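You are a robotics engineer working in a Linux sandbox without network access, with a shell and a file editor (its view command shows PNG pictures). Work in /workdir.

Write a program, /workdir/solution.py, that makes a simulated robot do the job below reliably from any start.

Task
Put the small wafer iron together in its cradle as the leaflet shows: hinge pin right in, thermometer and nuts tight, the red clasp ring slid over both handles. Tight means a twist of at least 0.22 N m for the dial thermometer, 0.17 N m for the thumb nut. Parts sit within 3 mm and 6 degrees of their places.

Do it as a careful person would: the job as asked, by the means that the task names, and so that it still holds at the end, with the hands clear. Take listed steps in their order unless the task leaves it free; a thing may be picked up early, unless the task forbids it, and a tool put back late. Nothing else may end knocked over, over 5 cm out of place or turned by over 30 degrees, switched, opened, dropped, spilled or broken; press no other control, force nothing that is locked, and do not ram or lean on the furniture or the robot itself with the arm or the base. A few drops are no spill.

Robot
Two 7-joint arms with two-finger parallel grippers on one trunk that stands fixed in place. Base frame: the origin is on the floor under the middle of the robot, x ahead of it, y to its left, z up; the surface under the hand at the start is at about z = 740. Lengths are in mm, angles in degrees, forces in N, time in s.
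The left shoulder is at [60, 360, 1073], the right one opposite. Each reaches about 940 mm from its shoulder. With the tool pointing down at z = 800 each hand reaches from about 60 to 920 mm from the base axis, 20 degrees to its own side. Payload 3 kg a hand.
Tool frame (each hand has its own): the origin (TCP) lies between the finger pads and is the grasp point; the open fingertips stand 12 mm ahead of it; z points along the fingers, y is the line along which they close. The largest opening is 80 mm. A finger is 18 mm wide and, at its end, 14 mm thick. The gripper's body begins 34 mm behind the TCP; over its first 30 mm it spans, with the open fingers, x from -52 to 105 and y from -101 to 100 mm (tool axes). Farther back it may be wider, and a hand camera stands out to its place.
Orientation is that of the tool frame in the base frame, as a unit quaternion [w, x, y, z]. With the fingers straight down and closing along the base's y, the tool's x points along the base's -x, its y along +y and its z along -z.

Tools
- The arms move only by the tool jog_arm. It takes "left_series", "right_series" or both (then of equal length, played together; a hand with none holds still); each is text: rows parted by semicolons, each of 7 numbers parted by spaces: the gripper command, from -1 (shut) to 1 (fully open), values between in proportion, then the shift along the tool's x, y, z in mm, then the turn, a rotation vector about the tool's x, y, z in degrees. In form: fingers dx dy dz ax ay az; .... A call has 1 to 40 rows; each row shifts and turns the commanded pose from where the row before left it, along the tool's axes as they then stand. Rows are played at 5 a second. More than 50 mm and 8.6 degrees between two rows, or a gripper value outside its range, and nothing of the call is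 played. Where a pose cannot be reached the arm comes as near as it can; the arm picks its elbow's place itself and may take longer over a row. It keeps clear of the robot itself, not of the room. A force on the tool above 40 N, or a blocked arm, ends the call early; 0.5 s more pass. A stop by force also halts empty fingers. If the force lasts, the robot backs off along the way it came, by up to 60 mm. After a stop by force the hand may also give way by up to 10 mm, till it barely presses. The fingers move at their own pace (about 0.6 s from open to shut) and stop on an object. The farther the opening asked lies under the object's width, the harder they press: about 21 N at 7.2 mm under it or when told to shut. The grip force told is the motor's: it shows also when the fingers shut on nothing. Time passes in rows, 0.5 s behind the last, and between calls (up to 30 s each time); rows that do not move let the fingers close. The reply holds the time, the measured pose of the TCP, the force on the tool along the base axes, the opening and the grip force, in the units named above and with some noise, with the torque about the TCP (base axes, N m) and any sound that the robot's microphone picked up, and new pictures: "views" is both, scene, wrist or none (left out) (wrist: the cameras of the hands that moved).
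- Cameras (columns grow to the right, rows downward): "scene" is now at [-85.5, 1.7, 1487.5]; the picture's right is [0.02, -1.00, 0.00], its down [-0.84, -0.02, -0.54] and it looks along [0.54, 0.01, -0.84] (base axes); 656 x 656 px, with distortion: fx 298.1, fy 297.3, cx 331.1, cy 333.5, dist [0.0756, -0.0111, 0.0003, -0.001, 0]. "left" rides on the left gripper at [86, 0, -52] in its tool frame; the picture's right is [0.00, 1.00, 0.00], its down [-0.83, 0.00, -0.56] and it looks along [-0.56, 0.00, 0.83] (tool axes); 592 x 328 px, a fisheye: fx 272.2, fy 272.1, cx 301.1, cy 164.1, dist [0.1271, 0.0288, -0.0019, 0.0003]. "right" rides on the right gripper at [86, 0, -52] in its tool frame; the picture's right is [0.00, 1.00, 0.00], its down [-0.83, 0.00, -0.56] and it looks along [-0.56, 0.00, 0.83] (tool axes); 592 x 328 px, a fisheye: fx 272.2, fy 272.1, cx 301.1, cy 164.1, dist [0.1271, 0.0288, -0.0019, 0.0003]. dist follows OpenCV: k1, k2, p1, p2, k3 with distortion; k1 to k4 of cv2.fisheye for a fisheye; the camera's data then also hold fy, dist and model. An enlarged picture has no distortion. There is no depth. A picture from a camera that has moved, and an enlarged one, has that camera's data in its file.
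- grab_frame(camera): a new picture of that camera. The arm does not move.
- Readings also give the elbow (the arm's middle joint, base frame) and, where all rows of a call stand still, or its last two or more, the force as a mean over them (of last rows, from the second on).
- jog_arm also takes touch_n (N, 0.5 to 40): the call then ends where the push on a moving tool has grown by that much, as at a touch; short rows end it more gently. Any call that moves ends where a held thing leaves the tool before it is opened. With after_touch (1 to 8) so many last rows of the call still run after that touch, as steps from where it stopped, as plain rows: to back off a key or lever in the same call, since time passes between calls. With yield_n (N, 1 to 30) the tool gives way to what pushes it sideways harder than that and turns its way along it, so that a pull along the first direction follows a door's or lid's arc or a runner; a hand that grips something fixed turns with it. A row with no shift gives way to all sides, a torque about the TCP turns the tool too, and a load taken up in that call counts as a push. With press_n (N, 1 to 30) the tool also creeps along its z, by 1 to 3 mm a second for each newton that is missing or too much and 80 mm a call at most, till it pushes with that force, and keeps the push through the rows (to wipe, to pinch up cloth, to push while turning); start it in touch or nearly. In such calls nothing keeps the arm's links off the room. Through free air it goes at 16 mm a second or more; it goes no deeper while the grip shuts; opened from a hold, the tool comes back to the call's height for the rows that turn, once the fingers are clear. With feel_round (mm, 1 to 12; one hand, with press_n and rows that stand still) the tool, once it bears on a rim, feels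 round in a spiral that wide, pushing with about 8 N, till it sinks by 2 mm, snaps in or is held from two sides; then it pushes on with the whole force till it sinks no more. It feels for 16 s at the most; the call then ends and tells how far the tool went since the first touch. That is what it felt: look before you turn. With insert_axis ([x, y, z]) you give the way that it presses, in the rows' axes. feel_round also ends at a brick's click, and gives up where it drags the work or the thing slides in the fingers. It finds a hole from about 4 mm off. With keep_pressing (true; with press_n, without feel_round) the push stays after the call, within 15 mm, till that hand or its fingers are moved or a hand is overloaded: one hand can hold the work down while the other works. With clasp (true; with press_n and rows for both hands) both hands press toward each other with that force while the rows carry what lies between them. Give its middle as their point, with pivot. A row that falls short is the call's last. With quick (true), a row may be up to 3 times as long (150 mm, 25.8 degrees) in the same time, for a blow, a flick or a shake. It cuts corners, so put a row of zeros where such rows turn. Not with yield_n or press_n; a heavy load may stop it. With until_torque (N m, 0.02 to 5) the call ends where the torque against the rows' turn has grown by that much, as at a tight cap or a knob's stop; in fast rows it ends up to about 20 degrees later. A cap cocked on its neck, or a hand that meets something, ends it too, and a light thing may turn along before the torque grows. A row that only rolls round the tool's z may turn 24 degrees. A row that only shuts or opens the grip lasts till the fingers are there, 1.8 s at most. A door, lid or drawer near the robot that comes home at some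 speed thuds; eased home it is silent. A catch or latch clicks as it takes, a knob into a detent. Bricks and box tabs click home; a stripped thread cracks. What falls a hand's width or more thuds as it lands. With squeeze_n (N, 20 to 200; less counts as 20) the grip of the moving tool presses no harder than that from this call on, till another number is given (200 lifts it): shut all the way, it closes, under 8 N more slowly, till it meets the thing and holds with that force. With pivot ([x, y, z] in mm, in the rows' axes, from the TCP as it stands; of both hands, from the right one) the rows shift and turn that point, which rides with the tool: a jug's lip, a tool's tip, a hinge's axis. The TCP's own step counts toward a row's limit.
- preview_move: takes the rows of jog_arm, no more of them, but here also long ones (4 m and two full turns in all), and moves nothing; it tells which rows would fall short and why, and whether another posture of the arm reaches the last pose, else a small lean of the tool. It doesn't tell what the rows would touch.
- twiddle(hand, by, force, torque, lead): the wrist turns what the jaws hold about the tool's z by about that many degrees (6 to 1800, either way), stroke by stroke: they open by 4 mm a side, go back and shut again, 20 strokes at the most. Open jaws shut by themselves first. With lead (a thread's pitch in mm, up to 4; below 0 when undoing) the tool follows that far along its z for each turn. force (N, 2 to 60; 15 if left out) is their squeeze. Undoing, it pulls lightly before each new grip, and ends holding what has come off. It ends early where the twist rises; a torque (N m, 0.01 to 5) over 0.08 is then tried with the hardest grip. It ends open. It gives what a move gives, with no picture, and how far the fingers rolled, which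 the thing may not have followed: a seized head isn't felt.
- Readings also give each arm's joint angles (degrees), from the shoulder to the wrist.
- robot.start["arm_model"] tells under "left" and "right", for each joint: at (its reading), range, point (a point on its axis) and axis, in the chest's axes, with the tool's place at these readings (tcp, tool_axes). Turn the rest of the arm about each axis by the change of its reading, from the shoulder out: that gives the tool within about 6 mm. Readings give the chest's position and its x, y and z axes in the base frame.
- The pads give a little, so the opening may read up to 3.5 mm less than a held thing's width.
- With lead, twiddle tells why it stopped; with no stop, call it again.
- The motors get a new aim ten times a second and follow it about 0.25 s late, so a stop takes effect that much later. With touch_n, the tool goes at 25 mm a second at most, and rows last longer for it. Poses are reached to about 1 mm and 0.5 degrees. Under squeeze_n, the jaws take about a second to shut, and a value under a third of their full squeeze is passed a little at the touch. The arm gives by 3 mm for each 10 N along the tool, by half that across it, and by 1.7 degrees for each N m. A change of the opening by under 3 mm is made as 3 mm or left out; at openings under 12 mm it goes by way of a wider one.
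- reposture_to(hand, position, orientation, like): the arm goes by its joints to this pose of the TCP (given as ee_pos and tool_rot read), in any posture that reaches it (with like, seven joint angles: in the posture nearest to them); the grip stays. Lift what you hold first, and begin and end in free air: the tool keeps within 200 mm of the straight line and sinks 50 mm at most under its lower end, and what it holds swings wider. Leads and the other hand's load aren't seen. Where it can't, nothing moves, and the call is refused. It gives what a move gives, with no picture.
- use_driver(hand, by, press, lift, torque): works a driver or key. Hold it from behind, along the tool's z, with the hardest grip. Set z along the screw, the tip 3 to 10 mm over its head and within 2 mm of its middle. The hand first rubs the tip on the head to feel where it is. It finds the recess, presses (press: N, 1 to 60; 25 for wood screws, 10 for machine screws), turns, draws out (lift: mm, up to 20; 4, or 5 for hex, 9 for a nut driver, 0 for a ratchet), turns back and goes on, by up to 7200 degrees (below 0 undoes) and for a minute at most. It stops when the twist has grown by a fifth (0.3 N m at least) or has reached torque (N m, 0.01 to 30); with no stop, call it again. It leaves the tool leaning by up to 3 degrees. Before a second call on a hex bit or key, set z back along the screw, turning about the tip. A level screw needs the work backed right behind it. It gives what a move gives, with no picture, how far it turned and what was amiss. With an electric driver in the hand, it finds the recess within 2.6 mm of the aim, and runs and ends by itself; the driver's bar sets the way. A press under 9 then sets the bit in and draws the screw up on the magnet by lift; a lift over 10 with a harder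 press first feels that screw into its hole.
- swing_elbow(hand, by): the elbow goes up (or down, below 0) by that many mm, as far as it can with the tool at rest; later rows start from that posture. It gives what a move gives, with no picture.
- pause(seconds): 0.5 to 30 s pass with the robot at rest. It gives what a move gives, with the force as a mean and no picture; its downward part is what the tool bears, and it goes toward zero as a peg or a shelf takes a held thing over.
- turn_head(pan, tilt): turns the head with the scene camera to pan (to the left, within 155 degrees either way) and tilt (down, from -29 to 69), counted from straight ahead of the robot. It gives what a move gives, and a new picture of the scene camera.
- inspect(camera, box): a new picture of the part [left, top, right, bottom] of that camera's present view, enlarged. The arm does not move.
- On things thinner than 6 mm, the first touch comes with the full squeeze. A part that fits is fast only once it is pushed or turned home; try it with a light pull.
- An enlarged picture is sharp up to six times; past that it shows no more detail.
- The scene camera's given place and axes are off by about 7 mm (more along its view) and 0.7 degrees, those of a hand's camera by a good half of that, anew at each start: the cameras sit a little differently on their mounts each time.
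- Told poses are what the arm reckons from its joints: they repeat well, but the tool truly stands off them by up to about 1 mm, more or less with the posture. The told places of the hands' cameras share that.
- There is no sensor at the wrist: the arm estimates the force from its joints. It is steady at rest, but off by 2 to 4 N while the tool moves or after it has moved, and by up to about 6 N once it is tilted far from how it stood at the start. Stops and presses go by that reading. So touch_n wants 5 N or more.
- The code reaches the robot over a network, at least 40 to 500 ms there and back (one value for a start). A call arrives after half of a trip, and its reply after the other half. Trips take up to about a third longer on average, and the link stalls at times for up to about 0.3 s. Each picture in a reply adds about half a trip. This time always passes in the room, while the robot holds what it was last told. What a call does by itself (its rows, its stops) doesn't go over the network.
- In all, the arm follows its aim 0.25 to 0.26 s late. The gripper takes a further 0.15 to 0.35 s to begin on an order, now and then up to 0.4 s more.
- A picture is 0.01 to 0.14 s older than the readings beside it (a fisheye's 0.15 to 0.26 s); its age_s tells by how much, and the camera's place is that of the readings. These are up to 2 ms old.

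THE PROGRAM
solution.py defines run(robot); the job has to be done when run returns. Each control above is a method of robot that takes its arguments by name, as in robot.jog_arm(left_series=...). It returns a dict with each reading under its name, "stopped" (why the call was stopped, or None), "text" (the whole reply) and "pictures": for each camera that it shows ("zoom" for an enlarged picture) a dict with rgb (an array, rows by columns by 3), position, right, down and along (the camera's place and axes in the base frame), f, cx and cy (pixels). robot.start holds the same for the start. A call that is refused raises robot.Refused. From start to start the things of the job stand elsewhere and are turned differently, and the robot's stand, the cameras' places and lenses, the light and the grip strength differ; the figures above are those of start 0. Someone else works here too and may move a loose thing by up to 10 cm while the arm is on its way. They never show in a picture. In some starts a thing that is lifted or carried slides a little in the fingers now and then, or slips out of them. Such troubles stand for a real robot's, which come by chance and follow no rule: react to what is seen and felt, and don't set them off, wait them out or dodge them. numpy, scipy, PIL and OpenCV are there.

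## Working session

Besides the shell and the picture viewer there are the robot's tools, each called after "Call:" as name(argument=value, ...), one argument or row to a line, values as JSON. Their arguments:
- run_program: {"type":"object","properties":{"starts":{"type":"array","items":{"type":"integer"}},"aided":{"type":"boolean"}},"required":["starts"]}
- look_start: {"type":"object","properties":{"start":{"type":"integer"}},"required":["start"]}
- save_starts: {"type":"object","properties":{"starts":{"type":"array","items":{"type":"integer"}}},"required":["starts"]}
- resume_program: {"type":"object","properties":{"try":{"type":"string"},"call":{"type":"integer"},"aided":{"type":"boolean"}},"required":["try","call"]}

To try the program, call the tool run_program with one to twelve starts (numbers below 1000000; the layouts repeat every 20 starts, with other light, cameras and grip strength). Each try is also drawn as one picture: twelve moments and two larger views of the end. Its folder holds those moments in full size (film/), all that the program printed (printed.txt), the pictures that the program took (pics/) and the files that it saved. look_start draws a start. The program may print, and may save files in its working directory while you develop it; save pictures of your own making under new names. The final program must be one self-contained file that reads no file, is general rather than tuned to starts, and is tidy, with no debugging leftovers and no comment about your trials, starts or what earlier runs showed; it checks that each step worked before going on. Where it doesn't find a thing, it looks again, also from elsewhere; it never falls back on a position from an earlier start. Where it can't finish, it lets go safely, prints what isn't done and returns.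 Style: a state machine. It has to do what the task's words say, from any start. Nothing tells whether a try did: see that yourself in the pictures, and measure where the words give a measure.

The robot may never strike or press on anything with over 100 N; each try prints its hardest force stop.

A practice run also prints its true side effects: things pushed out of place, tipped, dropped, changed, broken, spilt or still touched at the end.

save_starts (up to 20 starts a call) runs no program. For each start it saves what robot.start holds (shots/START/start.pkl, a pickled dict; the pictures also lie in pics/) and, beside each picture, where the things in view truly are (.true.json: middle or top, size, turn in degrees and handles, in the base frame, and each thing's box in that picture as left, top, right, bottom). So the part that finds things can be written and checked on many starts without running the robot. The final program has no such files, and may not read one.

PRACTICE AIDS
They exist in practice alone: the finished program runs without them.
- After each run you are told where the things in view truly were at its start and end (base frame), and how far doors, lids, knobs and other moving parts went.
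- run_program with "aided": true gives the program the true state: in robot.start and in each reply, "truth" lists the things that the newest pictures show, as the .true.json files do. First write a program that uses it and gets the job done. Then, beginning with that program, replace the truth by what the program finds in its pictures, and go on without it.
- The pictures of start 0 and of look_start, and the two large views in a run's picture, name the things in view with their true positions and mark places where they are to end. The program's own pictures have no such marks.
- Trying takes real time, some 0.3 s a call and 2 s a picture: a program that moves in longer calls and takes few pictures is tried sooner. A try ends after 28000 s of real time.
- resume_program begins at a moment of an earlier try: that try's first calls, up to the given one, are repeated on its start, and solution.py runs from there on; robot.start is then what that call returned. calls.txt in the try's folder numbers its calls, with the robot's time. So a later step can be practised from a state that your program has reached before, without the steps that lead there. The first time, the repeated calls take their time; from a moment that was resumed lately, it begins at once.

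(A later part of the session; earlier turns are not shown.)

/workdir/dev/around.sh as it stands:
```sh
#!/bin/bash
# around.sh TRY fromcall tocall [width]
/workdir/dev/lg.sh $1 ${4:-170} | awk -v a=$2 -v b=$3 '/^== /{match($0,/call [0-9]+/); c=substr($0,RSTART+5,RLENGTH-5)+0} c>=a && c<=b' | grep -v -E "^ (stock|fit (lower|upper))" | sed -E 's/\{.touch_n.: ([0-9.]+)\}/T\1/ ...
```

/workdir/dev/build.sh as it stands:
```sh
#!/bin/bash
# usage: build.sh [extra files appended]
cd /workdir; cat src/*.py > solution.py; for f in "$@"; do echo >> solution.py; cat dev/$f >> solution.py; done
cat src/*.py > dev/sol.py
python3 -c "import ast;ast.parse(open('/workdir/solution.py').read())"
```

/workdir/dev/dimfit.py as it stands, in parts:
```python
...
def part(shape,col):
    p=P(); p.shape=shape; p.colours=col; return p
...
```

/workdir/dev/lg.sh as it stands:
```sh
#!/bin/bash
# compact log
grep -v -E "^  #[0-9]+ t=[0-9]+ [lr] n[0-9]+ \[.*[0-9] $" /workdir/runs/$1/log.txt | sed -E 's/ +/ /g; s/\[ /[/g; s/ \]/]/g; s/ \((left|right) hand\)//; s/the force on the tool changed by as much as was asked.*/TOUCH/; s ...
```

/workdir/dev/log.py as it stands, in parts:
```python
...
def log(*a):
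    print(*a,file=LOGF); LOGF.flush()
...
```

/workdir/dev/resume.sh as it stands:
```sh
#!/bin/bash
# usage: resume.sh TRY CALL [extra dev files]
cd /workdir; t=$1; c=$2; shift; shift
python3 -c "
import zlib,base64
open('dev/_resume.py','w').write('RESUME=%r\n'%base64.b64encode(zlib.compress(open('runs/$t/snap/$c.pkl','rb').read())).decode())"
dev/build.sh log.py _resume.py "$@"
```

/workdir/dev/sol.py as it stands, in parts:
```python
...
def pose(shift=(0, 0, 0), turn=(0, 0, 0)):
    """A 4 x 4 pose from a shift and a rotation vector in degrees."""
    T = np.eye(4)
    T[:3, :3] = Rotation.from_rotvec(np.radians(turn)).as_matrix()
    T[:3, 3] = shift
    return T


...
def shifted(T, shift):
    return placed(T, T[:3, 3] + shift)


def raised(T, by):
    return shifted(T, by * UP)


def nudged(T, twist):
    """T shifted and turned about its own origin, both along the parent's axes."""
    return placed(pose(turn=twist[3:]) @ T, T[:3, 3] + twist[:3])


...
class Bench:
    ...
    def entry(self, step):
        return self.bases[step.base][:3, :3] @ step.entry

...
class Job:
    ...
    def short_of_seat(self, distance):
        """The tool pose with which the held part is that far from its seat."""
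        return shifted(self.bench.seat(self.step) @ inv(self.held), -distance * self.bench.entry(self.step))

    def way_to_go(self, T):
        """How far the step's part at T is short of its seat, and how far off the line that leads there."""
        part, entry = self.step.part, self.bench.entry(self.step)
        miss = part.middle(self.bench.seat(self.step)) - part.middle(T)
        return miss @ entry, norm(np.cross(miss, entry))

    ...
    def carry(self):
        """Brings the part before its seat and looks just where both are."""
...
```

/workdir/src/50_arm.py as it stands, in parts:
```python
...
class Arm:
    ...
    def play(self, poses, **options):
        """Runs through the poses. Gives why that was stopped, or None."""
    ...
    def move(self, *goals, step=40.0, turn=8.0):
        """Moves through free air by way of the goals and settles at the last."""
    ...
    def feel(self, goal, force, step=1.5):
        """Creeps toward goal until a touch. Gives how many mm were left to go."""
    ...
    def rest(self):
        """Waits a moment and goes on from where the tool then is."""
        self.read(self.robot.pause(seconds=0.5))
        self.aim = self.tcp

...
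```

```bash
cd /workdir; dev/lg.sh 026_start22 200 | awk '/^== carry heat cover/{p=1} p{print} /^== choose heat/{if(p&&n++>0)exit}' | head -70; echo ------; dev/lg.sh 026_start23 200 | awk '/^== measure handle grip/{p=1} p{print}' | head -70
```

```text
== carry heat cover (call 85)
 fit heat cover [35] [0.25 -0.21 0.48 -0.21 0.09 -0.] 0.76
 track upper plate [36] [0.62 0.27 -0.01] [0.01 -0.02 -0.04] 0.81 0.2s
 fit upper plate [36] [-0. 0. -0. 0. -0. -0.] 0.81
== push heat cover (call 90)
 #91 t=200 l n33 {'touch_n': 7.0} [595.6 24. 826.4] err [0.84 0.32 25.61] [0.3 -0.1 0.] F [-0.5 -1.2 0.6] w 33.3 36.8 stopped in row 19: TOUCH
 #92 t=209 l n5 {'press_n': 8, 'feel_round': 4, 'insert_axis': [0.0019021867435317064, -0.0007448302258980431, 0.9999979134545871]} [591.2 28.3 810.4] err [-3.56 4.62 -16.] [-0.7 -0.2 -0.2] F [-0.7 -1
 #93 t=211 l n18 {'touch_n': 7.0} [591.4 28.4 810.4] err [0.2 0.1 25.61] [0. -0. -0.] F [0. -1.8 1.9] w 33.3 37.2 stopped in row 4: TOUCH
!! trouble the heat cover stuck 16 mm short
== recover heat cover (call 93)
== carry heat cover (call 96)
 fit heat cover [37] [0.25 0.01 -0.33 -0.14 0.86 0.01] 0.75
 track upper plate [38] [-2.71 2.56 0.02] [0.01 -0.02 -0.6] 0.91 0.2s
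 fit upper plate [38] [0.01 0.01 0. 0. -0. -0.] 0.91
== push heat cover (call 104)
 #105 t=232 l n33 {'touch_n': 7.0} [592.2 26. 826.1] err [0.14 -0.34 25.61] [0.1 -0. 0.] F [-0.8 0.4 0.2] w 33.3 36.6 stopped in row 20: TOUCH
 #106 t=250 l n5 {'press_n': 8, 'feel_round': 4, 'insert_axis': [0.016927561973335354, 0.0016704321508112566, 0.9998553231853441]} [591.4 22. 809.7] err [-0.66 -4.34 -16.4] [0.1 -0. -0.7] F [-2.4 0.9 
 #107 t=252 l n18 {'touch_n': 7.0} [591.2 22.5 809.8] err [-0.2 0.5 25.71] [-0. 0. 0.2] F [-1.2 0.2 2.2] w 33.1 37.0 stopped in row 4: TOUCH
!! trouble the heat cover stuck 16 mm short
== recover heat cover (call 107)
== set_down heat cover (call 110)
 #112 t=266 l n19 {'touch_n': 6} [599.6 321. 761.2] err [0.78 -0.58 1.61] [0.1 -0. -0.] F [-1.5 -0.3 3.8] w 33.1 37.4 
== choose heat cover (call 115)
 plan heat cover 1.2s left 1.6 open 46 take [598. 321. 761.] yaw -45 sw [-0. 1.] put [591. 27. 810.] yaw -75 sw [0. -0.]
== measure heat cover (call 115)
 stock 39 0.1s parts board(418,-291 0.46) handle grip(575,-353 0.66) clasp ring(433,-519 0.68) thumb nut(456,-267 0.74) thumb nut(518,-490 0.52) spacer(437,-149 0.67) spacer(340,-385 0.56) heat cover(
 plan heat cover 1.1s left 1.6 open 46 take [599. 321. 763.] yaw -45 sw [-0. -0.] put [591. 27. 810.] yaw -75 sw [0. -0.]
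 best heat cover [40, 41] [598.6 321.3 751.3] z [-0.01 -0. 1.] 0.57 of [] 
== grasp heat cover (call 121)
 fit heat cover [42] [0.06 0.91 -0.02 0. -0. -0.] 0.82
 #125 t=293 l n13 {'touch_n': 8} [598.2 322.3 762.6] err [-0.44 0.1 -0.1] [0.1 -0. -0.1] F [0.4 0.7 1.3] w 46.1 0.1 
== carry heat cover (call 127)
 fit heat cover [43] [0.18 -0.44 0.78 -0.06 0.19 0.02] 0.72
 track upper plate [44] [0.07 -4.4 0.09] [0.02 -0.02 0.05] 0.87 0.2s
 fit upper plate [44] [-0.01 -0.06 0.01 0. -0. 0.] 0.87
== push heat cover (call 132)
 #133 t=313 l n33 {'touch_n': 7.0} [591.8 23.2 810.8] err [0.15 0.26 9.7] [0. -0.3 -0.3] F [-0.9 1.1 0.5] w 32.6 35.7 stopped in row 28: TOUCH
== check heat cover (call 135)
 track upper plate [45] [0.47 0.78 0.04] [-0.01 -0. 0.24] 0.73 0.2s
 fit upper plate [45] [-0.01 -0.04 0.01 0. -0. -0.] 0.69
 best heat cover [45] [591.9 22.9 799.7] z [-0. -0. 1.] 0.82 of [0.82 0.82 0.82] [0.7 0.3]
== choose heat cover (call 136)
------
== measure handle grip (call 184)
 stock 65 0.1s clasp ring(329,-262 0.69) parts board(427,-244 0.28) thumb nut(441,-288 0.67) thumb nut(429,-355 0.55) handle grip(631,-347 0.60)
 plan handle grip 0.6s right 0.6 open 44 take [631. -347. 755.] yaw 11 sw [0. -0.] put [596. -98. 812.] yaw 91 sw [0. 0.]
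 best handle grip [66, 67] [631.4 -346.5 746.1] z [-0. 0. 1.] 0.81 of [] 
== grasp handle grip (call 190)
 fit handle grip [68] [-0.37 0.42 -0.06 -0. -0. -0.05] 0.85
 #194 t=520 r n13 {'touch_n': 8} [631.7 -345.6 754.3] err [0.71 0.52 -0.24] [-0.2 -0.5 0.3] F [0.1 1. -0.1] w 44.0 0.1 
== carry handle grip (call 196)
 fit handle grip [69] [0. 0.52 0.07 0.2 0.1 -0.32] 0.77
 track upper plate [70] [0.48 1.11 0.14] [-0.05 -0.01 -0.05] 0.67 0.4s
 fit upper plate [70] [0. 0.01 0.02 -0. -0. 0.] 0.68
== push handle grip (call 200)
 #201 t=535 r n30 {'touch_n': 7.0} [597.2 -96.8 838.6] err [0.52 -0.41 35.99] [-0.1 -0.4 0.3] F [0.9 0.7 -1.1] w 29.7 28.6 stopped in row 9: TOUCH
 #202 t=554 r n5 {'press_n': 8, 'feel_round': 4, 'insert_axis': [0.007289798831305284, 0.0009880261833857221, 0.9999729409525342]} [597. -101.2 811.9] err [0.32 -4.81 -26.7] [-0.1 -0.1 -0.1] F [-2.7 -
 #203 t=556 r n24 {'touch_n': 7.0} [597. -100.3 812.6] err [0. 0.9 36.69] [-0.2 -0. -0.1] F [0.6 2.1 0.8] w 29.7 27.5 stopped in row 3: TOUCH
!! trouble the handle grip stuck 27 mm short
== recover handle grip (call 203)
== carry handle grip (call 206)
 fit handle grip [71] [-0.19 0.17 0.1 0.08 -0.53 -0.01] 0.81
 track upper plate [72] [0.31 -2.99 0.06] [-0.02 -0.02 -0.2] 0.61 0.4s
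 fit upper plate [72] [-0. 0.01 0.01 -0. -0. 0.] 0.67
== push handle grip (call 210)
 #211 t=570 r n30 {'touch_n': 7.0} [597.2 -99.2 838.1] err [0.62 0.24 35.33] [-0.1 -0.2 0.1] F [1.1 -0.5 -2.4] w 29.7 27.9 stopped in row 9: TOUCH
 #212 t=589 r n5 {'press_n': 8, 'feel_round': 4, 'insert_axis': [-0.0018795193892804836, -0.0003711801876974817, 0.9999981648143831]} [595.1 -100.5 811.9] err [-1.48 -1.06 -26.2] [0.1 -0.3 0.6] F [4.8
 #213 t=590 r n24 {'touch_n': 7.0} [594.2 -100.7 812.4] err [-0.9 -0.2 35.83] [-0.1 -0.1 -0.] F [0.8 1.6 0.3] w 29.7 28.1 stopped in row 4: TOUCH
!! trouble the handle grip stuck 26 mm short
== recover handle grip (call 213)
== set_down handle grip (call 216)
 #218 t=605 r n20 {'touch_n': 6} [630.8 -345.9 754.3] err [-0.19 0.22 2.76] [-0. 0.1 0.3] F [0.1 -0.3 2.6] w 29.7 28.2 
== choose handle grip (call 221)
 plan handle grip 0.6s right 0.6 open 44 take [629. -345. 755.] yaw 11 sw [-0. -0.] put [596. -100. 813.] yaw 91 sw [0. -0.]
== measure handle grip (call 221)
 stock 73 0.1s clasp ring(329,-262 0.69) parts board(427,-244 0.25) thumb nut(441,-288 0.67) thumb nut(429,-355 0.55) handle grip(629,-346 0.60)
 plan handle grip 0.6s right 0.6 open 44 take [630. -346. 755.] yaw 11 sw [0. -0.] put [596. -100. 813.] yaw 91 sw [0. -0.]
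 best handle grip [74, 75] [629.5 -345.7 745.8] z [-0.01 0. 1.] 0.81 of [] 
== grasp handle grip (call 227)
 fit handle grip [76] [-0.22 0.27 -0.06 -0. -0. -0.07] 0.85
 #231 t=628 r n13 {'touch_n': 8} [629.8 -346.4 754.9] err [0.5 -1.01 0.36] [0. 0. -0.2] F [-0.5 0.8 -1.4] w 43.7 0.0 
== carry handle grip (call 233)
 fit handle grip [77] [-0.02 -0.25 0.55 -0.08 -0.12 -0.15] 0.79
 track upper plate [78] [-0.42 0.15 -0.01] [0.01 -0.01 -0.94] 0.59 0.4s
 fit upper plate [78] [-0.01 0. 0. 0. -0. 0.] 0.64
== push handle grip (call 240)
 #241 t=647 r n30 {'touch_n': 7.0} [594. -100.2 839.1] err [0.53 -0.22 35.67] [0.2 -0.2 -0.2] F [-0.7 -1.1 -2.] w 29.7 27.6 stopped in row 9: TOUCH
 #242 t=651 r n5 {'press_n': 8, 'feel_round': 4, 'insert_axis': [-1.4960122406315724e-05, 0.001521540630626783, 0.9999988423444818]} [594. -100. 813.4] err [0.53 -0.02 -25.7] [0.2 -0.3 0.3] F [-0.9 1.
 #243 t=652 r n24 {'touch_n': 7.0} [594.1 -100. 813.3] err [0.1 0. 35.57] [0. -0. -0.] F [0. -0.1 0.9] w 29.7 28.2 stopped in row 3: TOUCH
!! trouble the handle grip stuck 26 mm short
== recover handle grip (call 243)
== carry handle grip (call 246)
 fit handle grip [79] [-0.11 -0.04 0.1 0.03 -0.05 0.06] 0.8
 track upper plate [80] [-0.77 1.11 0.09] [-0.03 -0.01 0.61] 0.66 0.4s
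 fit upper plate [80] [-0. 0. 0.01 -0. -0. 0.] 0.68
== push handle grip (call 255)
 #256 t=672 r n30 {'touch_n': 7.0} [595. -98.2 840.5] err [0.48 0.74 36.87] [0. 0.2 0.2] F [1. -0.2 -0.7] w 29.7 27.9 stopped in row 8: TOUCH
 #257 t=677 r n5 {'press_n': 8, 'feel_round': 4, 'insert_axis': [-0.0008248803972037183, 0.001006599608223975, 0.9999991531644207]} [594.2 -99.2 813.3] err [-0.32 -0.26 -27.2] [0.2 0.1 0.4] F [0.3 1.4
 #258 t=678 r n25 {'touch_n': 7.0} [594.2 -99.2 813.4] err [0. 0. 36.97] [0. 0. 0.] F [0.8 0.1 1.8] w 29.7 28.1 stopped in row 4: TOUCH
!! trouble the handle grip stuck 27 mm short
== recover handle grip (call 258)
== set_down handle grip (call 261)
 #263 t=693 r n19 {'touch_n': 6} [629.6 -345.3 755.1] err [0.3 0.09 3.56] [-0.1 -0.1 0.3] F [0.3 0.2 -0.1] w 29.7 28.3 stopped in row 19: TOUCH
```

```bash
cd /workdir; ls runs/026_start23; cat runs/026_start23/printed.txt; cat dev/vw.py
```

```text
calls.txt
film
film.png
fits.pkl
log.txt
pics
printed.txt
snap
solution.py
views.pkl
[109] grasp: the right arm did not get through: stopped in row 7 (right hand): the held thing left the tool; the commanded pose is now the measured one
[203] push: the handle grip stuck 27 mm short
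[213] push: the handle grip stuck 26 mm short
[243] push: the handle grip stuck 26 mm short
[258] push: the handle grip stuck 27 mm short
dev stop 265
# usage: vw.py TRY n1 n2 ... [-c cols] [-s size] [-raw]   overlay of the last fits on logged views
import sys,pickle,cv2,numpy as np
def stream(p):
    out=[]
    try:
        with open(p,'rb') as f:
            while True: out.append(pickle.load(f))
    except (EOFError,FileNotFoundError): pass
    return out
def load(t):
    return {v['n']:v for v in stream(f'/workdir/runs/{t}/views.pkl')},stream(f'/workdir/runs/{t}/fits.pkl')
def tile(v,fits,size,raw=False,crop=1.0):
    im=cv2.imdecode(v['png'],1); im=(255*(im/255.)**0.7).astype(np.uint8)
    n=im.shape[0]; k=size/(n*crop); o=n*(1-crop)/2
    im=cv2.warpAffine(im,np.array([[k,0,-o*k+(k-1)/2],[0,k,-o*k+(k-1)/2]]),(size,size),flags=cv2.INTER_CUBIC)
    last={}
    for f in fits:
        if f[0]==v['n']: last[f[1]]=f
    txt=str(v['n'])
    for c,f in zip([(0,255,0),(255,0,255),(255,255,0),(0,128,255)]*3,last.values()):
        txt+=f' {f[1][:9]} {f[2]:.2f}'
        if not raw:
            for p in f[3]: cv2.circle(im,tuple(np.int32(((p-o)*k+(k-1)/2)*8)),5,c,-1,cv2.LINE_AA,3)
    cv2.putText(im,txt,(3,14),0,0.45,(0,0,0),3); cv2.putText(im,txt,(3,14),0,0.45,(255,255,255),1)
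    return im
def sheet(tiles,c,out='/tmp/m.png'):
    tiles=tiles+[np.zeros_like(tiles[0])]*(-len(tiles)%c)
    cv2.imwrite(out,np.vstack([np.hstack(tiles[i:i+c]) for i in range(0,len(tiles),c)]))
if __name__=='__main__':
    a=sys.argv[1:]; opt=dict(c=3,s=420,z=1.0); raw='-raw' in a; a=[x for x in a if x!='-raw']
    for k in opt:
        if '-'+k in a: i=a.index('-'+k); opt[k]=type(opt[k])(a[i+1]); del a[i:i+2]
    tiles=[]
    for x in a:
        if 'start' in x: V,F=load(x); continue
        lo,_,hi=x.partition('-')
        tiles+=[tile(V[n],F,opt['s'],raw,opt['z']) for n in range(int(lo),int(hi or lo)+1) if n in V]
    sheet(tiles,min(opt['c'],len(tiles)))
```

```bash
cd /workdir; grep -h "feel_round" runs/02[3-6]*/log.txt | sed -E 's/.insert_axis[^}]*//; s/ +/ /g' | cut -c1-520; echo; for t in 024_start21 025_start21 026_start22 026_start23 026_start24 026_start25; do echo $t; dev/lg.sh $t 170 | grep -A1 "^== push" | grep -v "^--" | paste - - | sed -E 's/== push //; s/\(call [0-9]+\)//; s/\{.touch_n.: ([0-9.]+)\}/T\1/; s/stopped in row.*//' ; done
```

```text
 #92 t=209 l n5 {'press_n': 8, 'feel_round': 4, } [591.2 28.3 810.4] err [ -3.56 4.62 -16. ] [-0.7 -0.2 -0.2] F [-0.7 -1.2 2.8] T [-0.12 -0.23 -0.02] w 33.3 36.8 the left tool went since the first touch: [-3.7, 4.8, -0.2] | stopped in row 5 (left hand): it sank and bears again, or is held from two sides; the commanded pose is now the measured one
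 #106 t=250 l n5 {'press_n': 8, 'feel_round': 4, } [591.4 22. 809.7] err [ -0.66 -4.34 -16.4 ] [ 0.1 -0. -0.7] F [-2.4 0.9 8.6] T [-0.32 -0.12 -0.03] w 33.1 37.2 the left tool went since the first touch: [-0.3, -4.3, -0.7]
 #202 t=554 r n5 {'press_n': 8, 'feel_round': 4, } [ 597. -101.2 811.9] err [ 0.32 -4.81 -26.7 ] [-0.1 -0.1 -0.1] F [-2.7 -1.4 8.3] T [-0.21 0.11 0.09] w 29.7 28.2 the right tool went since the first touch: [-1.2, -4.4, -0.4]
 #212 t=589 r n5 {'press_n': 8, 'feel_round': 4, } [ 595.1 -100.5 811.9] err [ -1.48 -1.06 -26.2 ] [ 0.1 -0.3 0.6] F [4.8 2.7 5.3] T [-0.03 0.01 -0.2 ] w 29.7 27.8 the right tool went since the first touch: [-2.2, -1.4, 0.0]
 #242 t=651 r n5 {'press_n': 8, 'feel_round': 4, } [ 594. -100. 813.4] err [ 0.53 -0.02 -25.7 ] [ 0.2 -0.3 0.3] F [-0.9 1. 1.7] T [-0.13 -0.12 0.02] w 29.7 27.7 the right tool went since the first touch: [-0.8, 0.1, -10.2] | stopped in row 5 (right hand): it sank and bears again, or is held from two sides; the commanded pose is now the measured one
 #257 t=677 r n5 {'press_n': 8, 'feel_round': 4, } [594.2 -99.2 813.3] err [ -0.32 -0.26 -27.2 ] [0.2 0.1 0.4] F [0.3 1.4 1.4] T [-0.22 -0.09 -0.1 ] w 29.7 27.5 the right tool went since the first touch: [-0.9, -0.8, -26.9] | stopped in row 5 (right hand): it sank and bears again, or is held from two sides; the commanded pose is now the measured one

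024_start21
upper plate 	 #69 t=157 r n24 T10 [592.3 -24.5 802.4] err [-0. 0.42 9.77] [0. -0.2 0.1] F [-2.4 -3.6 -2.] w 21.6 37.1 
hinge pin 	 #90 t=201 r n45 T18 [560.6 74.7 791.5] err [-8.43 0.73 0.27] [-0.2 0.5 -0.3] F [-27.3 -10.9 5.1] w 14.4 36.7 
hinge pin 	 #100 t=216 r n9 T18 [558.8 73.4 789.9] err [-11.92 0.74 -0.06] [-0.3 0.3 -0.3] F [-0.9 -1.9 0.6] w 14.4 37.2 
hinge pin 	 #109 t=230 r n8 T18 [557.4 73.7 790.2] err [-11.43 0.36 -0.18] [-0.2 0.5 -0.1] F [-4.1 -2.1 -1.] w 14.4 37.0 
hinge pin 	 #118 t=245 r n9 T18 [558.3 73.3 789.4] err [-11.61 0.76 0.02] [-0.1 0.3 -0.6] F [-2.8 -1.4 -0.4] w 14.4 36.9 
hinge pin 	 #127 t=259 r n10 T18 [558. 73.9 790.3] err [-13.26 1.39 0.25] [-0.4 0.5 -0.2] F [-2.4 -1.4 -0.6] w 14.4 36.9 
hinge pin 	 #136 t=274 r n9 T18 [557.8 73.6 790.3] err [-12.2 0.97 -0.29] [-0.2 0.3 -0.] F [-1.5 -1.8 -0.8] w 14.4 36.8 
hinge pin 	 #145 t=288 r n9 T18 [558.4 73.5 790.2] err [-11.6 0.93 -0.22] [-0.3 0.4 0.] F [-2.2 -0.5 0.6] w 14.4 36.5 
hinge pin 	 #154 t=303 r n8 T18 [558.2 73.5 790.] err [-11.2 0.84 -0.33] [-0.3 0.5 -0.4] F [-1.3 -1.3 0.1] w 14.4 37.0 
hinge pin 	 #163 t=318 r n8 T18 [557.9 73.9 790.6] err [-11.03 1.06 -0.33] [-0.2 0.3 -0.3] F [-1.5 -0.3 0.5] w 14.4 36.6 
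hinge pin 	 #172 t=333 r n9 T18 [558.3 73.2 790.] err [-11.57 0.88 -0.22] [-0.1 0.4 -0.2] F [-2.3 -0.3 0.6] w 14.4 36.9 
hinge pin 	 #181 t=348 r n8 T18 [558.1 73.6 790.1] err [-11.15 0.37 -0.45] [-0.1 0.4 -0.] F [-1.5 -2.7 -0.5] w 14.4 37.4 
hinge pin 	 #190 t=364 r n8 T18 [557.7 73.1 789.9] err [-11.67 0.92 -0.43] [-0.2 0.5 -0.3] F [-3.2 -0.4 -1.3] w 14.4 36.4 
hinge pin 	 #199 t=378 r n9 T18 [558.5 74. 790.7] err [-11.51 0.27 -0.38] [-0.3 0.5 0.5] F [-2.5 -1.7 0.] w 14.4 37.4 
hinge pin 	 #208 t=394 r n8 T18 [558.6 73.6 790.5] err [-10.54 0.6 -0.08] [0.1 0.4 -0.1] F [-3.1 -2.6 0.9] w 14.4 37.0 
hinge pin 	 #217 t=408 r n8 T18 [558.1 72.6 789.8] err [-10.97 0.8 -0.34] [-0.3 0.4 -0.4] F [-1.8 -2.1 -0.6] w 14.4 37.1 
hinge pin 	 #226 t=423 r n8 T18 [558.4 73.3 790.2] err [-11.28 0.98 -0.2] [-0.3 0.4 -0.3] F [-1.1 -4.1 1.3] w 14.4 37.0 
hinge pin 	 #235 t=438 r n8 T18 [558.4 73.5 790.7] err [-11.15 0.96 -0.37] [-0.1 0.4 0.1] F [-1.7 -2.3 0.] w 14.4 36.7 
hinge pin 	 #244 t=453 r n8 T18 [558.8 73.6 790.7] err [-11.2 0.76 -0.34] [-0.3 0.4 -0.4] F [-2.2 -2.8 -0.9] w 14.4 37.2 
hinge pin 	 #253 t=468 r n8 T18 [558. 73.8 790.8] err [-11.3 0.46 -0.36] [0.1 0.3 0.] F [-0.7 -0.4 -0.3] w 14.4 36.5 
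025_start21
026_start22
upper plate 	 #49 t=108 l n24 T10 [593.3 24.4 805.4] err [0.52 -0.18 9.79] [-0.1 0.1 0.1] F [-0.2 -1.4 -0.7] w 21.4 37.1 
hinge pin 	 #70 t=156 l n45 T14 [559.2 123.2 790.9] err [-8.05 -0.37 -0.06] [-0. 0.2 -0.4] F [-1.9 -1.8 1.2] w 14.6 36.8 
heat cover 	 #91 t=200 l n33 T7.0 [595.6 24. 826.4] err [0.84 0.32 25.61] [0.3 -0.1 0.] F [-0.5 -1.2 0.6] w 33.3 36.8 
heat cover 	 #105 t=232 l n33 T7.0 [592.2 26. 826.1] err [0.14 -0.34 25.61] [0.1 -0. 0.] F [-0.8 0.4 0.2] w 33.3 36.6 
heat cover 	 #133 t=313 l n33 T7.0 [591.8 23.2 810.8] err [0.15 0.26 9.7] [0. -0.3 -0.3] F [-0.9 1.1 0.5] w 32.6 35.7 
thermometer 	 #154 t=357 r n18 T7.0 [592.6 22.4 837.8] err [0.39 1.16 13.47] [-0. -0.1 0.] F [-0.1 -0.5 0.7] w 42.6 36.8 
spacer 	 #180 t=532 l n36 T7.0 [591.4 -121.9 802.5] err [0.72 0.02 10.] [-0.1 -0.2 -0.] F [-1.2 0.1 1.1] w 16.0 36.8 
spacer 	 #264 t=780 l n36 T7.0 [591. -181.6 801.5] err [0.39 -0.4 9.95] [-0.4 0. -0.3] F [-0.6 -0.9 3.9] w 15.9 36.8 
handle grip 	 #303 t=864 r n30 T7.0 [591. -150.9 813.5] err [-0.16 0.06 10.1] [-0.1 -0.2 0.1] F [0.9 -1. 1.9] w 29.5 37.3 
thumb nut 	 #323 t=906 r n20 T7.0 [591.5 -121.3 832.5] err [0.25 -0.14 16.04] [0. -0.1 0.1] F [0. -1.3 0.4] w 21.8 37.0 
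thumb nut 	 #349 t=1124 l n20 T7.0 [592.5 -180.5 836.5] err [0.38 0.67 16.13] [0.1 0.1 0.2] F [0.4 -0.4 1.4] w 21.3 37.0 
clasp ring 	 #386 t=1370 r n32 T15 [591. -224.4 784.7] err [-0.41 -9.01 -0.49] [-0.6 0.1 -0.2] F [0.9 -4.2 -1.6] w 23.5 37.1 
clasp ring 	 #395 t=1386 r n9 T15 [591.2 -222. 790.] err [-0.71 -9.78 -0.04] [-0.4 0.3 -0.4] F [-0.1 -2.8 -1.7] w 23.1 36.8 
hinge pin 	 #407 t=1414 l n10 T14 [559. 123. 790.6] err [-9.67 0.01 -0.49] [0. 0.5 -0.1] F [-1. 1.5 1.] w 14.6 36.9 
026_start23
upper plate 	 #49 t=104 l n24 T10 [592.8 74.5 801.8] err [0.57 -0.87 9.67] [-0. -0.2 0.1] F [3.2 -0.8 -1.7] w 21.6 28.5 
hinge pin 	 #70 t=151 l n45 T14 [561.7 173.1 790.2] err [-5.84 0.11 -0.1] [-0. 0.6 -0.6] F [-19.8 0.9 0.] w 14.8 27.3 
heat cover 	 #93 t=197 l n33 T7.0 [593.7 75.7 810.4] err [-0.09 0.14 10.26] [-0.1 0. 0.3] F [0.1 -0.1 0.2] w 33.0 28.1 
thermometer 	 #134 t=272 r n18 T7.0 [594.1 74.6 837.9] err [-0.08 0.15 13.79] [-0.2 -0. 0.3] F [1.9 1.3 -0.6] w 42.6 28.0 
spacer 	 #160 t=444 l n36 T7.0 [595.8 -67.3 802.2] err [0.63 0.55 10.27] [0.1 0.2 -0.3] F [0.5 -0.1 1.1] w 16.0 27.8 
spacer 	 #181 t=495 r n36 T7.0 [597.1 -130.2 804.4] err [0.6 -1.46 10.92] [-0.1 -0.5 -0.2] F [-0.3 0.3 1.3] w 16.0 27.8 
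handle grip 	 #201 t=535 r n30 T7.0 [597.2 -96.8 838.6] err [0.52 -0.41 35.99] [-0.1 -0.4 0.3] F [0.9 0.7 -1.1] w 29.7 28.6 
handle grip 	 #211 t=570 r n30 T7.0 [597.2 -99.2 838.1] err [0.62 0.24 35.33] [-0.1 -0.2 0.1] F [1.1 -0.5 -2.4] w 29.7 27.9 
handle grip 	 #241 t=647 r n30 T7.0 [594. -100.2 839.1] err [0.53 -0.22 35.67] [0.2 -0.2 -0.2] F [-0.7 -1.1 -2.] w 29.7 27.6 
handle grip 	 #256 t=672 r n30 T7.0 [595. -98.2 840.5] err [0.48 0.74 36.87] [0. 0.2 0.2] F [1. -0.2 -0.7] w 29.7 27.9 
026_start24
upper plate 	 #53 t=107 r n24 T10 [543.3 125.9 801.2] err [1.07 0.26 9.33] [0.1 -0.1 0.2] F [0.1 -0.9 -2.] w 21.5 38.2 
hinge pin 	 #98 t=196 l n45 T14 [510.1 223.6 790.3] err [-8.47 -0.6 -0.76] [-0.3 0.6 -0.5] F [-2.9 -1.4 4.5] w 14.5 38.2 
026_start25
upper plate 	 #77 t=172 l n24 T10 [693. 74.5 801.5] err [0.72 0.02 9.36] [0. 0.1 0.3] F [0.5 0.8 -2.1] w 21.4 23.9 
hinge pin 	 #98 t=216 l n45 T14 [657.2 173.8 791.9] err [-5.85 -0.02 0.67] [0.2 -0.1 0.1] F [-1.9 -2.3 -1.4] w 14.7 23.5 
heat cover 	 #119 t=260 l n33 T7.0 [695.2 74.9 810.7] err [0.19 0.4 9.6] [0.4 0.1 0.4] F [-1.7 -0.2 1.] w 33.5 24.3 
thermometer 	 #141 t=302 r n18 T7.0 [693.5 72. 838.4] err [-0.37 0.4 13.86] [-0. -0.2 -0.1] F [0.8 1.1 -0.7] w 43.0 24.2 
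spacer 	 #170 t=479 r n36 T7.0 [694.4 -70.7 802.] err [0.75 -0.17 9.87] [-0.1 0. 0.] F [0.7 -0.2 1.3] w 16.1 23.9 
spacer 	 #190 t=521 r n36 T7.0 [694.7 -131.9 803.4] err [0.54 -1.13 9.98] [-0.1 -0.1 0.4] F [0.6 0.8 1.8] w 15.9 24.0 
handle grip 	 #212 t=564 r n30 T7.0 [695.1 -123.1 816.8] err [0.76 -0.93 9.79] [0.1 -0.2 0.2] F [0.1 -0.3 2.1] w 29.7 23.6 
thumb nut 	 #235 t=605 r n20 T7.0 [694.2 -71.3 833.7] err [0.49 -0.25 15.91] [-0. 0.1 0.1] F [0.6 1.2 -0.3] w 21.8 24.0 
thumb nut 	 #267 t=824 r n20 T7.0 [693.2 -131.4 832.4] err [0.95 -0.06 15.24] [-0. -0. -0.1] F [-0.1 0.7 0.4] w 21.8 23.9 
hinge pin 	 #282 t=1012 l n9 T14 [658.6 172. 789.7] err [-9.17 1.44 0.13] [-0. 0.3 -0.1] F [-1.6 -1.9 0.9] w 14.7 24.2 
clasp ring 	 #311 t=1080 r n32 T15 [691.3 -174.1 786.8] err [0.37 -7.64 0.57] [-0.5 -0.1 -0.2] F [-1.2 -12.6 2.2] w 23.5 23.7 
```

```bash
cd /workdir; cat > dev/h1.py <<'EOF'
def HOOK(job,state):
    arm,step,bench=job.arm,job.step,job.bench
    def short(): return job.way_to_go(arm.tcp@job.held)[0]-step.thread
    def down(force):
        arm.feel(shifted(arm.aim,(short()+step.thread+10)*bench.entry(step)),force)
    def A(): down(20)
    def C():
        base=arm.aim
        P=[base@pose((r*np.cos(a),r*np.sin(a),0),(0,0,0 if step.part.round else 0.5*r*np.sin(a*0.4))) for k in range(24) for a in [k*np.pi/3] for r in [0.6+k/24*1.0]]
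        arm.play(P+[base],press_n=6)
        down(7)
    def B():
        arm.play([arm.aim]*5,press_n=12,feel_round=2); down(7)
    offs=[(1.5,0,0),(0,1.5,0),(-2,0,0),(0,-2.2,0)] if step.part.round else [(1,0,0),(0,1,0),(-1.3,0,0.5),(0,-1.3,-0.5),(0,0,1.5)]
    for order in ((A,C,B),(C,A,B)):
        for off in offs:
            job.carry()
            T=nudged(arm.aim,np.array([off[0],off[1],0,0,0,off[2]]))
            arm.move(raised(T,2),T); 
            t0=job.robot.last['clock']
            down(7); res=[f'first {short():.1f} lat {np.round((job.short_of_seat(0)-arm.tcp)[:2,3],1)}']
            for s in order:
                if short()<3.5: break
                s(); res.append(f'{s.__name__} {short():.1f} lat {np.round((job.short_of_seat(0)-arm.tcp)[:2,3],1)} t{job.robot.last["clock"]-t0:.0f}')
            print(off,' | '.join(res),flush=True); log('RES',off,' | '.join(res))
            arm.rest(); arm.move(raised(arm.aim,step.run_up-short()),step=4)
    return None
EOF
dev/resume.sh 026_start22 90 h1.py
```

```text
(no output)
```

Call:
resume_program(
  try="026_start22",
  call=90,
)

```text
start 22: the program ran to its end; ended at 397 s after 92 calls; force stops 0; side effects: si cover is still touched; picture: runs/027_start22/film.png
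truly, at the start (base frame, mm): upper baking plate middle [402.0, 94.0, 766.0], turned -93.0 degrees; hinge pin middle [412.0, -226.0, 756.0], turned -88.0 degrees; heat cover middle [599.0, 321.0, 751.0], turned 147.0 degrees; handle grip middle [574.0, -353.0, 747.0], turned -82.0 degrees; clasp ring middle [431.0, -516.0, 754.0], turned 176.0 degrees; heat spacer middle [437.0, -149.0, 745.0], turned -87.0 degrees; heat spacer middle [339.0, -385.0, 749.0], turned -157.0 degrees; dial thermometer middle [689.0, -359.0, 752.0], turned 32.0 degrees; thumb nut middle [455.0, -267.0, 754.0], turned -12.0 degrees; thumb nut middle [518.0, -489.0, 746.0], turned 9.0 degrees; iron parts board middle [417.0, -291.0, 746.0], turned -88.0 degrees; small iron lower half middle [592.0, -55.0, 779.0], turned -90.0 degrees; leaflet middle [851.0, 46.0, 873.0], turned -82.0 degrees; pan support middle [622.0, 527.0, 775.0], turned -90.0 degrees; pan support middle [582.0, 527.0, 775.0], turned -90.0 degrees; pan support middle [662.0, 527.0, 775.0], turned -90.0 degrees
truly, at the end (base frame, mm): upper baking plate middle [594.0, -58.0, 801.0], turned -90.0 degrees; hinge pin middle [588.0, 119.0, 784.0], turned -91.0 degrees; heat cover middle [595.0, 24.0, 841.0], turned 113.0 degrees; handle grip middle [574.0, -353.0, 747.0], turned -82.0 degrees; clasp ring middle [431.0, -516.0, 754.0], turned 176.0 degrees; heat spacer middle [437.0, -149.0, 745.0], turned -87.0 degrees; heat spacer middle [339.0, -385.0, 749.0], turned -157.0 degrees; dial thermometer middle [689.0, -359.0, 752.0], turned 32.0 degrees; thumb nut middle [455.0, -267.0, 754.0], turned -12.0 degrees; thumb nut middle [518.0, -489.0, 746.0], turned 9.0 degrees; small iron lower half middle [592.0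, -55.0, 779.0], turned -91.0 degrees; leaflet middle [851.0, 46.0, 873.0], turned -82.0 degrees; take-home box lid flap middle [502.0, -672.0, 741.0], turned to 0.0 degrees (shut 90.0, open 0.0); take-home box left lid wing middle [399.0, -767.0, 741.0], turned to 0.0 degrees (shut 90.0, open 0.0); iron parts board middle [417.0, -291.0, 746.0], turned -88.0 degrees; take-home box lid middle [502.0, -770.0, 741.0], turned to 0.0 degrees (shut 90.0, open 0.0)
truly, parts that move: take-home box lid flap turns from 90 (shut) to 0 (open) degrees: 0 at the start, 0 to 0 on the way, 0 at the end; take-home box left lid wing turns from 90 (shut) to 0 (open) degrees: 0 at the start, 0 to 0 on the way, 0 at the end; take-home box lid turns from 90 (shut) to 0 (open) degrees: 0 at the start, 0 to 0 on the way, 0 at the end; take-home box right lid wing turns from 90 (shut) to 0 (open) degrees: 0 at the start, 0 to 0 on the way, 0 at the end
(1.5, 0, 0) first 16.8 lat [-1.  -0.5] | A -0.3 lat [-1.1 -0.2] t9
(0, 1.5, 0) first -0.0 lat [ 0.2 -0.8]
(-2, 0, 0) first 16.0 lat [ 1.5 -1. ] | A -0.2 lat [1.4 0.1] t9
(0, -2.2, 0) first 15.8 lat [-0.2  1.9] | A 15.2 lat [-0.4  1.8] t7 | C 15.2 lat [0.1 1.8] t14 | B -0.4 lat [ 1.1 -0.5] t20
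(1.5, 0, 0) first 16.5 lat [-1.  -0.7] | C -0.3 lat [-0.6 -0.9] t12
(0, 1.5, 0) first -0.2 lat [-0.1 -2.4]
(-2, 0, 0) first -0.5 lat [ 2.5 -0.5]
(0, -2.2, 0) first 16.4 lat [-0.4  1. ] | C 16.1 lat [-0.9  1.2] t12 | A 15.5 lat [-0.4  1.3] t14 | B -0.3 lat [ 0.2 -0.9] t20
```

```bash
cd /workdir; dev/resume.sh 026_start23 200 h1.py
```

```text
(no output)
```

Call:
resume_program(
  try="026_start23",
  call=200,
)

```text
start 23: the program ran to its end; ended at 746 s after 108 calls; force stops 0; side effects: si grip is still touched; picture: runs/028_start23/film.png
truly, at the start (base frame, mm): upper baking plate middle [415.0, 167.0, 766.0], turned -88.0 degrees; hinge pin middle [424.0, -180.0, 756.0], turned -90.0 degrees; heat cover middle [616.0, 278.0, 751.0], turned -52.0 degrees; handle grip middle [631.0, -347.0, 747.0], turned 11.0 degrees; clasp ring middle [329.0, -262.0, 754.0], turned -164.0 degrees; heat spacer middle [373.0, -141.0, 753.0], turned -100.0 degrees; heat spacer middle [405.0, -435.0, 745.0], turned 57.0 degrees; dial thermometer middle [555.0, -271.0, 752.0], turned 15.0 degrees; thumb nut middle [441.0, -288.0, 754.0], turned 32.0 degrees; thumb nut middle [426.0, -357.0, 751.0], turned -176.0 degrees; small iron lower half middle [592.0, -5.0, 779.0], turned -90.0 degrees; iron parts board middle [427.0, -245.0, 746.0], turned -90.0 degrees; take-home box lid flap middle [502.0, -622.0, 741.0], turned to 0.0 degrees (shut 90.0, open 0.0)
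truly, at the end (base frame, mm): upper baking plate middle [596.0, -5.0, 801.0], turned -89.0 degrees; hinge pin middle [584.0, 170.0, 784.0], turned -91.0 degrees; heat cover middle [594.0, 76.0, 799.0], turned -65.0 degrees; handle grip middle [599.0, -98.0, 843.0], turned 93.0 degrees; clasp ring middle [329.0, -262.0, 754.0], turned -164.0 degrees; heat spacer middle [598.0, -67.0, 793.0], turned -84.0 degrees; heat spacer middle [599.0, -128.0, 793.0], turned 131.0 degrees; dial thermometer middle [594.0, 77.0, 822.0], turned 26.0 degrees; thumb nut middle [441.0, -288.0, 754.0], turned 32.0 degrees; thumb nut middle [426.0, -357.0, 751.0], turned -176.0 degrees; small iron lower half middle [593.0, -4.0, 779.0], turned -90.0 degrees; leaflet middle [847.0, -61.0, 873.0], turned -96.0 degrees; iron parts board middle [427.0, -245.0, 746.0], turned -90.0 degrees; gas knob middle [371.0, 635.0, 768.0], turned -90.0 degrees; burner cup middle [467.0, 605.0, 766.0], turned -90.0 degrees; burner cap middle [412.0, 535.0, 748.0], turned -90.0 degrees
truly, parts that move: take-home box lid flap turns from 90 (shut) to 0 (open) degrees: 0 at the start, 0 to 0 on the way, 0 at the end; take-home box left lid wing turns from 90 (shut) to 0 (open) degrees: 0 at the start, 0 to 0 on the way, 0 at the end; take-home box lid turns from 90 (shut) to 0 (open) degrees: 0 at the start, 0 to 0 on the way, 0 at the end; take-home box left back ear turns from 90 (shut) to 0 (open) degrees: 0 at the start, 0 to 0 on the way, 0 at the end; take-home box right lid wing turns from 90 (shut) to 0 (open) degrees: 0 at the start, 0 to 0 on the way, 0 at the end
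(1, 0, 0) first 26.3 lat [-0.6 -0.1] | A -0.2 lat [-0.8  0. ] t8
(0, 1, 0) first 10.7 lat [ 0.  -0.8] | A -0.4 lat [-0.4 -0.7] t8
(-1.3, 0, 0.5) first -0.4 lat [1.1 0.1]
(0, -1.3, -0.5) first -0.6 lat [-0.4  1. ]
(0, 0, 1.5) first -0.1 lat [-0.6  0.2]
(1, 0, 0) first 25.7 lat [-1.  -0.4] | C -0.7 lat [-2.2 -0.5] t10
(0, 1, 0) first 26.0 lat [-0.6  0. ] | C -0.7 lat [-0.7  0.4] t10
(-1.3, 0, 0.5) first -0.5 lat [1.4 0.6]
(0, -1.3, -0.5) first -0.7 lat [-0.   1.2]
(0, 0, 1.5) first -0.8 lat [-0.4  0.6]
```

```bash
cd /workdir; dev/around.sh 026_start24 95 170 200 | head -70; python3 dev/vw.py 026_start24 $(dev/lg.sh 026_start24 | grep "best heat cover" | sed -E 's/.*cover \[([0-9]+), ([0-9]+)\].*/\1 \2/' | head -3) -c 3 -s 440
```

```text
== push hinge pin @96
 #98 t=196 l n45 T14 [510.1 223.6 790.3] err [-8.47 -0.6 -0.76] [-0.3 0.6 -0.5] F [-2.9 -1.4 4.5] w 14.5 38.2 TOUCH
== check hinge pin @100
 track lower half [38] [1.78 -0.51 -0.03] [-0.01 0. 0.54] 0.67 0.2s
 best hinge pin [38] [537.7 219.7 785.1] z [1. -0.02 0.] 0.86 of [0.85 0.85 0.85] [0.7 0.8]
== choose hinge pin @101
 plan heat cover 1.0s left 1.6 open 46 take [554. 345. 763.] yaw -45 sw [0. -0.] put [542. 126. 811.] yaw -75 sw [-0. 0.]
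== measure heat cover @101
 best heat cover [40, 41] [554.6 344.9 751.3] z [-0.02 -0.01 1.] 0.45 of [] 
!! trouble the heat cover is not where it was
== recover heat cover @107
== search heat cover @109
== choose heat cover @111
 plan heat cover 1.0s left 1.6 open 46 take [554. 345. 763.] yaw -44 sw [-0. -0.] put [542. 126. 811.] yaw -75 sw [-0. 0.]
== measure heat cover @111
 plan heat cover 1.1s left 1.6 open 46 take [555. 345. 763.] yaw -45 sw [-0. -0.] put [542. 126. 811.] yaw -75 sw [-0. 0.]
 best heat cover [44, 45] [554.6 344.7 751.7] z [-0.01 -0.01 1.] 0.46 of [] 
== grasp heat cover @117
 fit heat cover [46] [-0.04 1.25 -0.09 0. 0. 0.] 0.72
 #121 t=235 l n13 T8 [554.7 345.6 763.] err [0.15 -0.37 -0.] [0.2 0.2 -0.] F [-0.7 -2.1 -1.2] w 45.5 0.0 
== carry heat cover @123
 #124 t=240 l n17 [554.4 337.6 859.7] err [-5.57 278.3 -4.18] [0.1 0.2 28.8] F [0.1 0.7 -0.8] w 0.0 29.4 the held thing left the tool
!! trouble the left arm did not get through: the held thing left the tool
== recover heat cover @124
== search heat cover @128
== choose heat cover @130
 plan heat cover 1.0s left 1.6 open 46 take [554. 345. 763.] yaw -45 sw [-0. -0.] put [542. 126. 811.] yaw -75 sw [-0. 0.]
== measure heat cover @130
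 best heat cover [49, 50] [554.5 344.6 751.3] z [-0.02 -0.01 1.] 0.42 of [] 
!! trouble the heat cover is not where it was
== recover heat cover @136
== search heat cover @138
== choose heat cover @140
 plan heat cover 1.0s left 1.6 open 46 take [554. 345. 763.] yaw -46 sw [-0. -0.] put [542. 126. 811.] yaw -75 sw [-0. 0.]
== measure heat cover @140
 best heat cover [53, 54] [554.6 344.8 751.2] z [-0.02 -0. 1.] 0.42 of [] 
!! trouble the heat cover is not where it was
== recover heat cover @146
== search heat cover @148
== choose heat cover @150
 plan heat cover 1.0s left 1.6 open 46 take [554. 345. 763.] yaw -46 sw [-0. -0.] put [542. 126. 811.] yaw -75 sw [-0. 0.]
== measure heat cover @150
 best heat cover [57, 58] [554.5 344.5 751.2] z [-0.02 -0.01 1.] 0.42 of [] 
!! trouble the heat cover is not where it was
== recover heat cover @156
== search heat cover @158
== choose heat cover @160
 plan heat cover 1.0s left 1.6 open 46 take [554. 345. 763.] yaw -45 sw [-0. -0.] put [542. 126. 811.] yaw -75 sw [-0. 0.]
== measure heat cover @160
 best heat cover [61, 62] [554.6 344.5 751.2] z [-0.02 -0.01 1.] 0.43 of [] 
!! trouble the heat cover is not where it was
```

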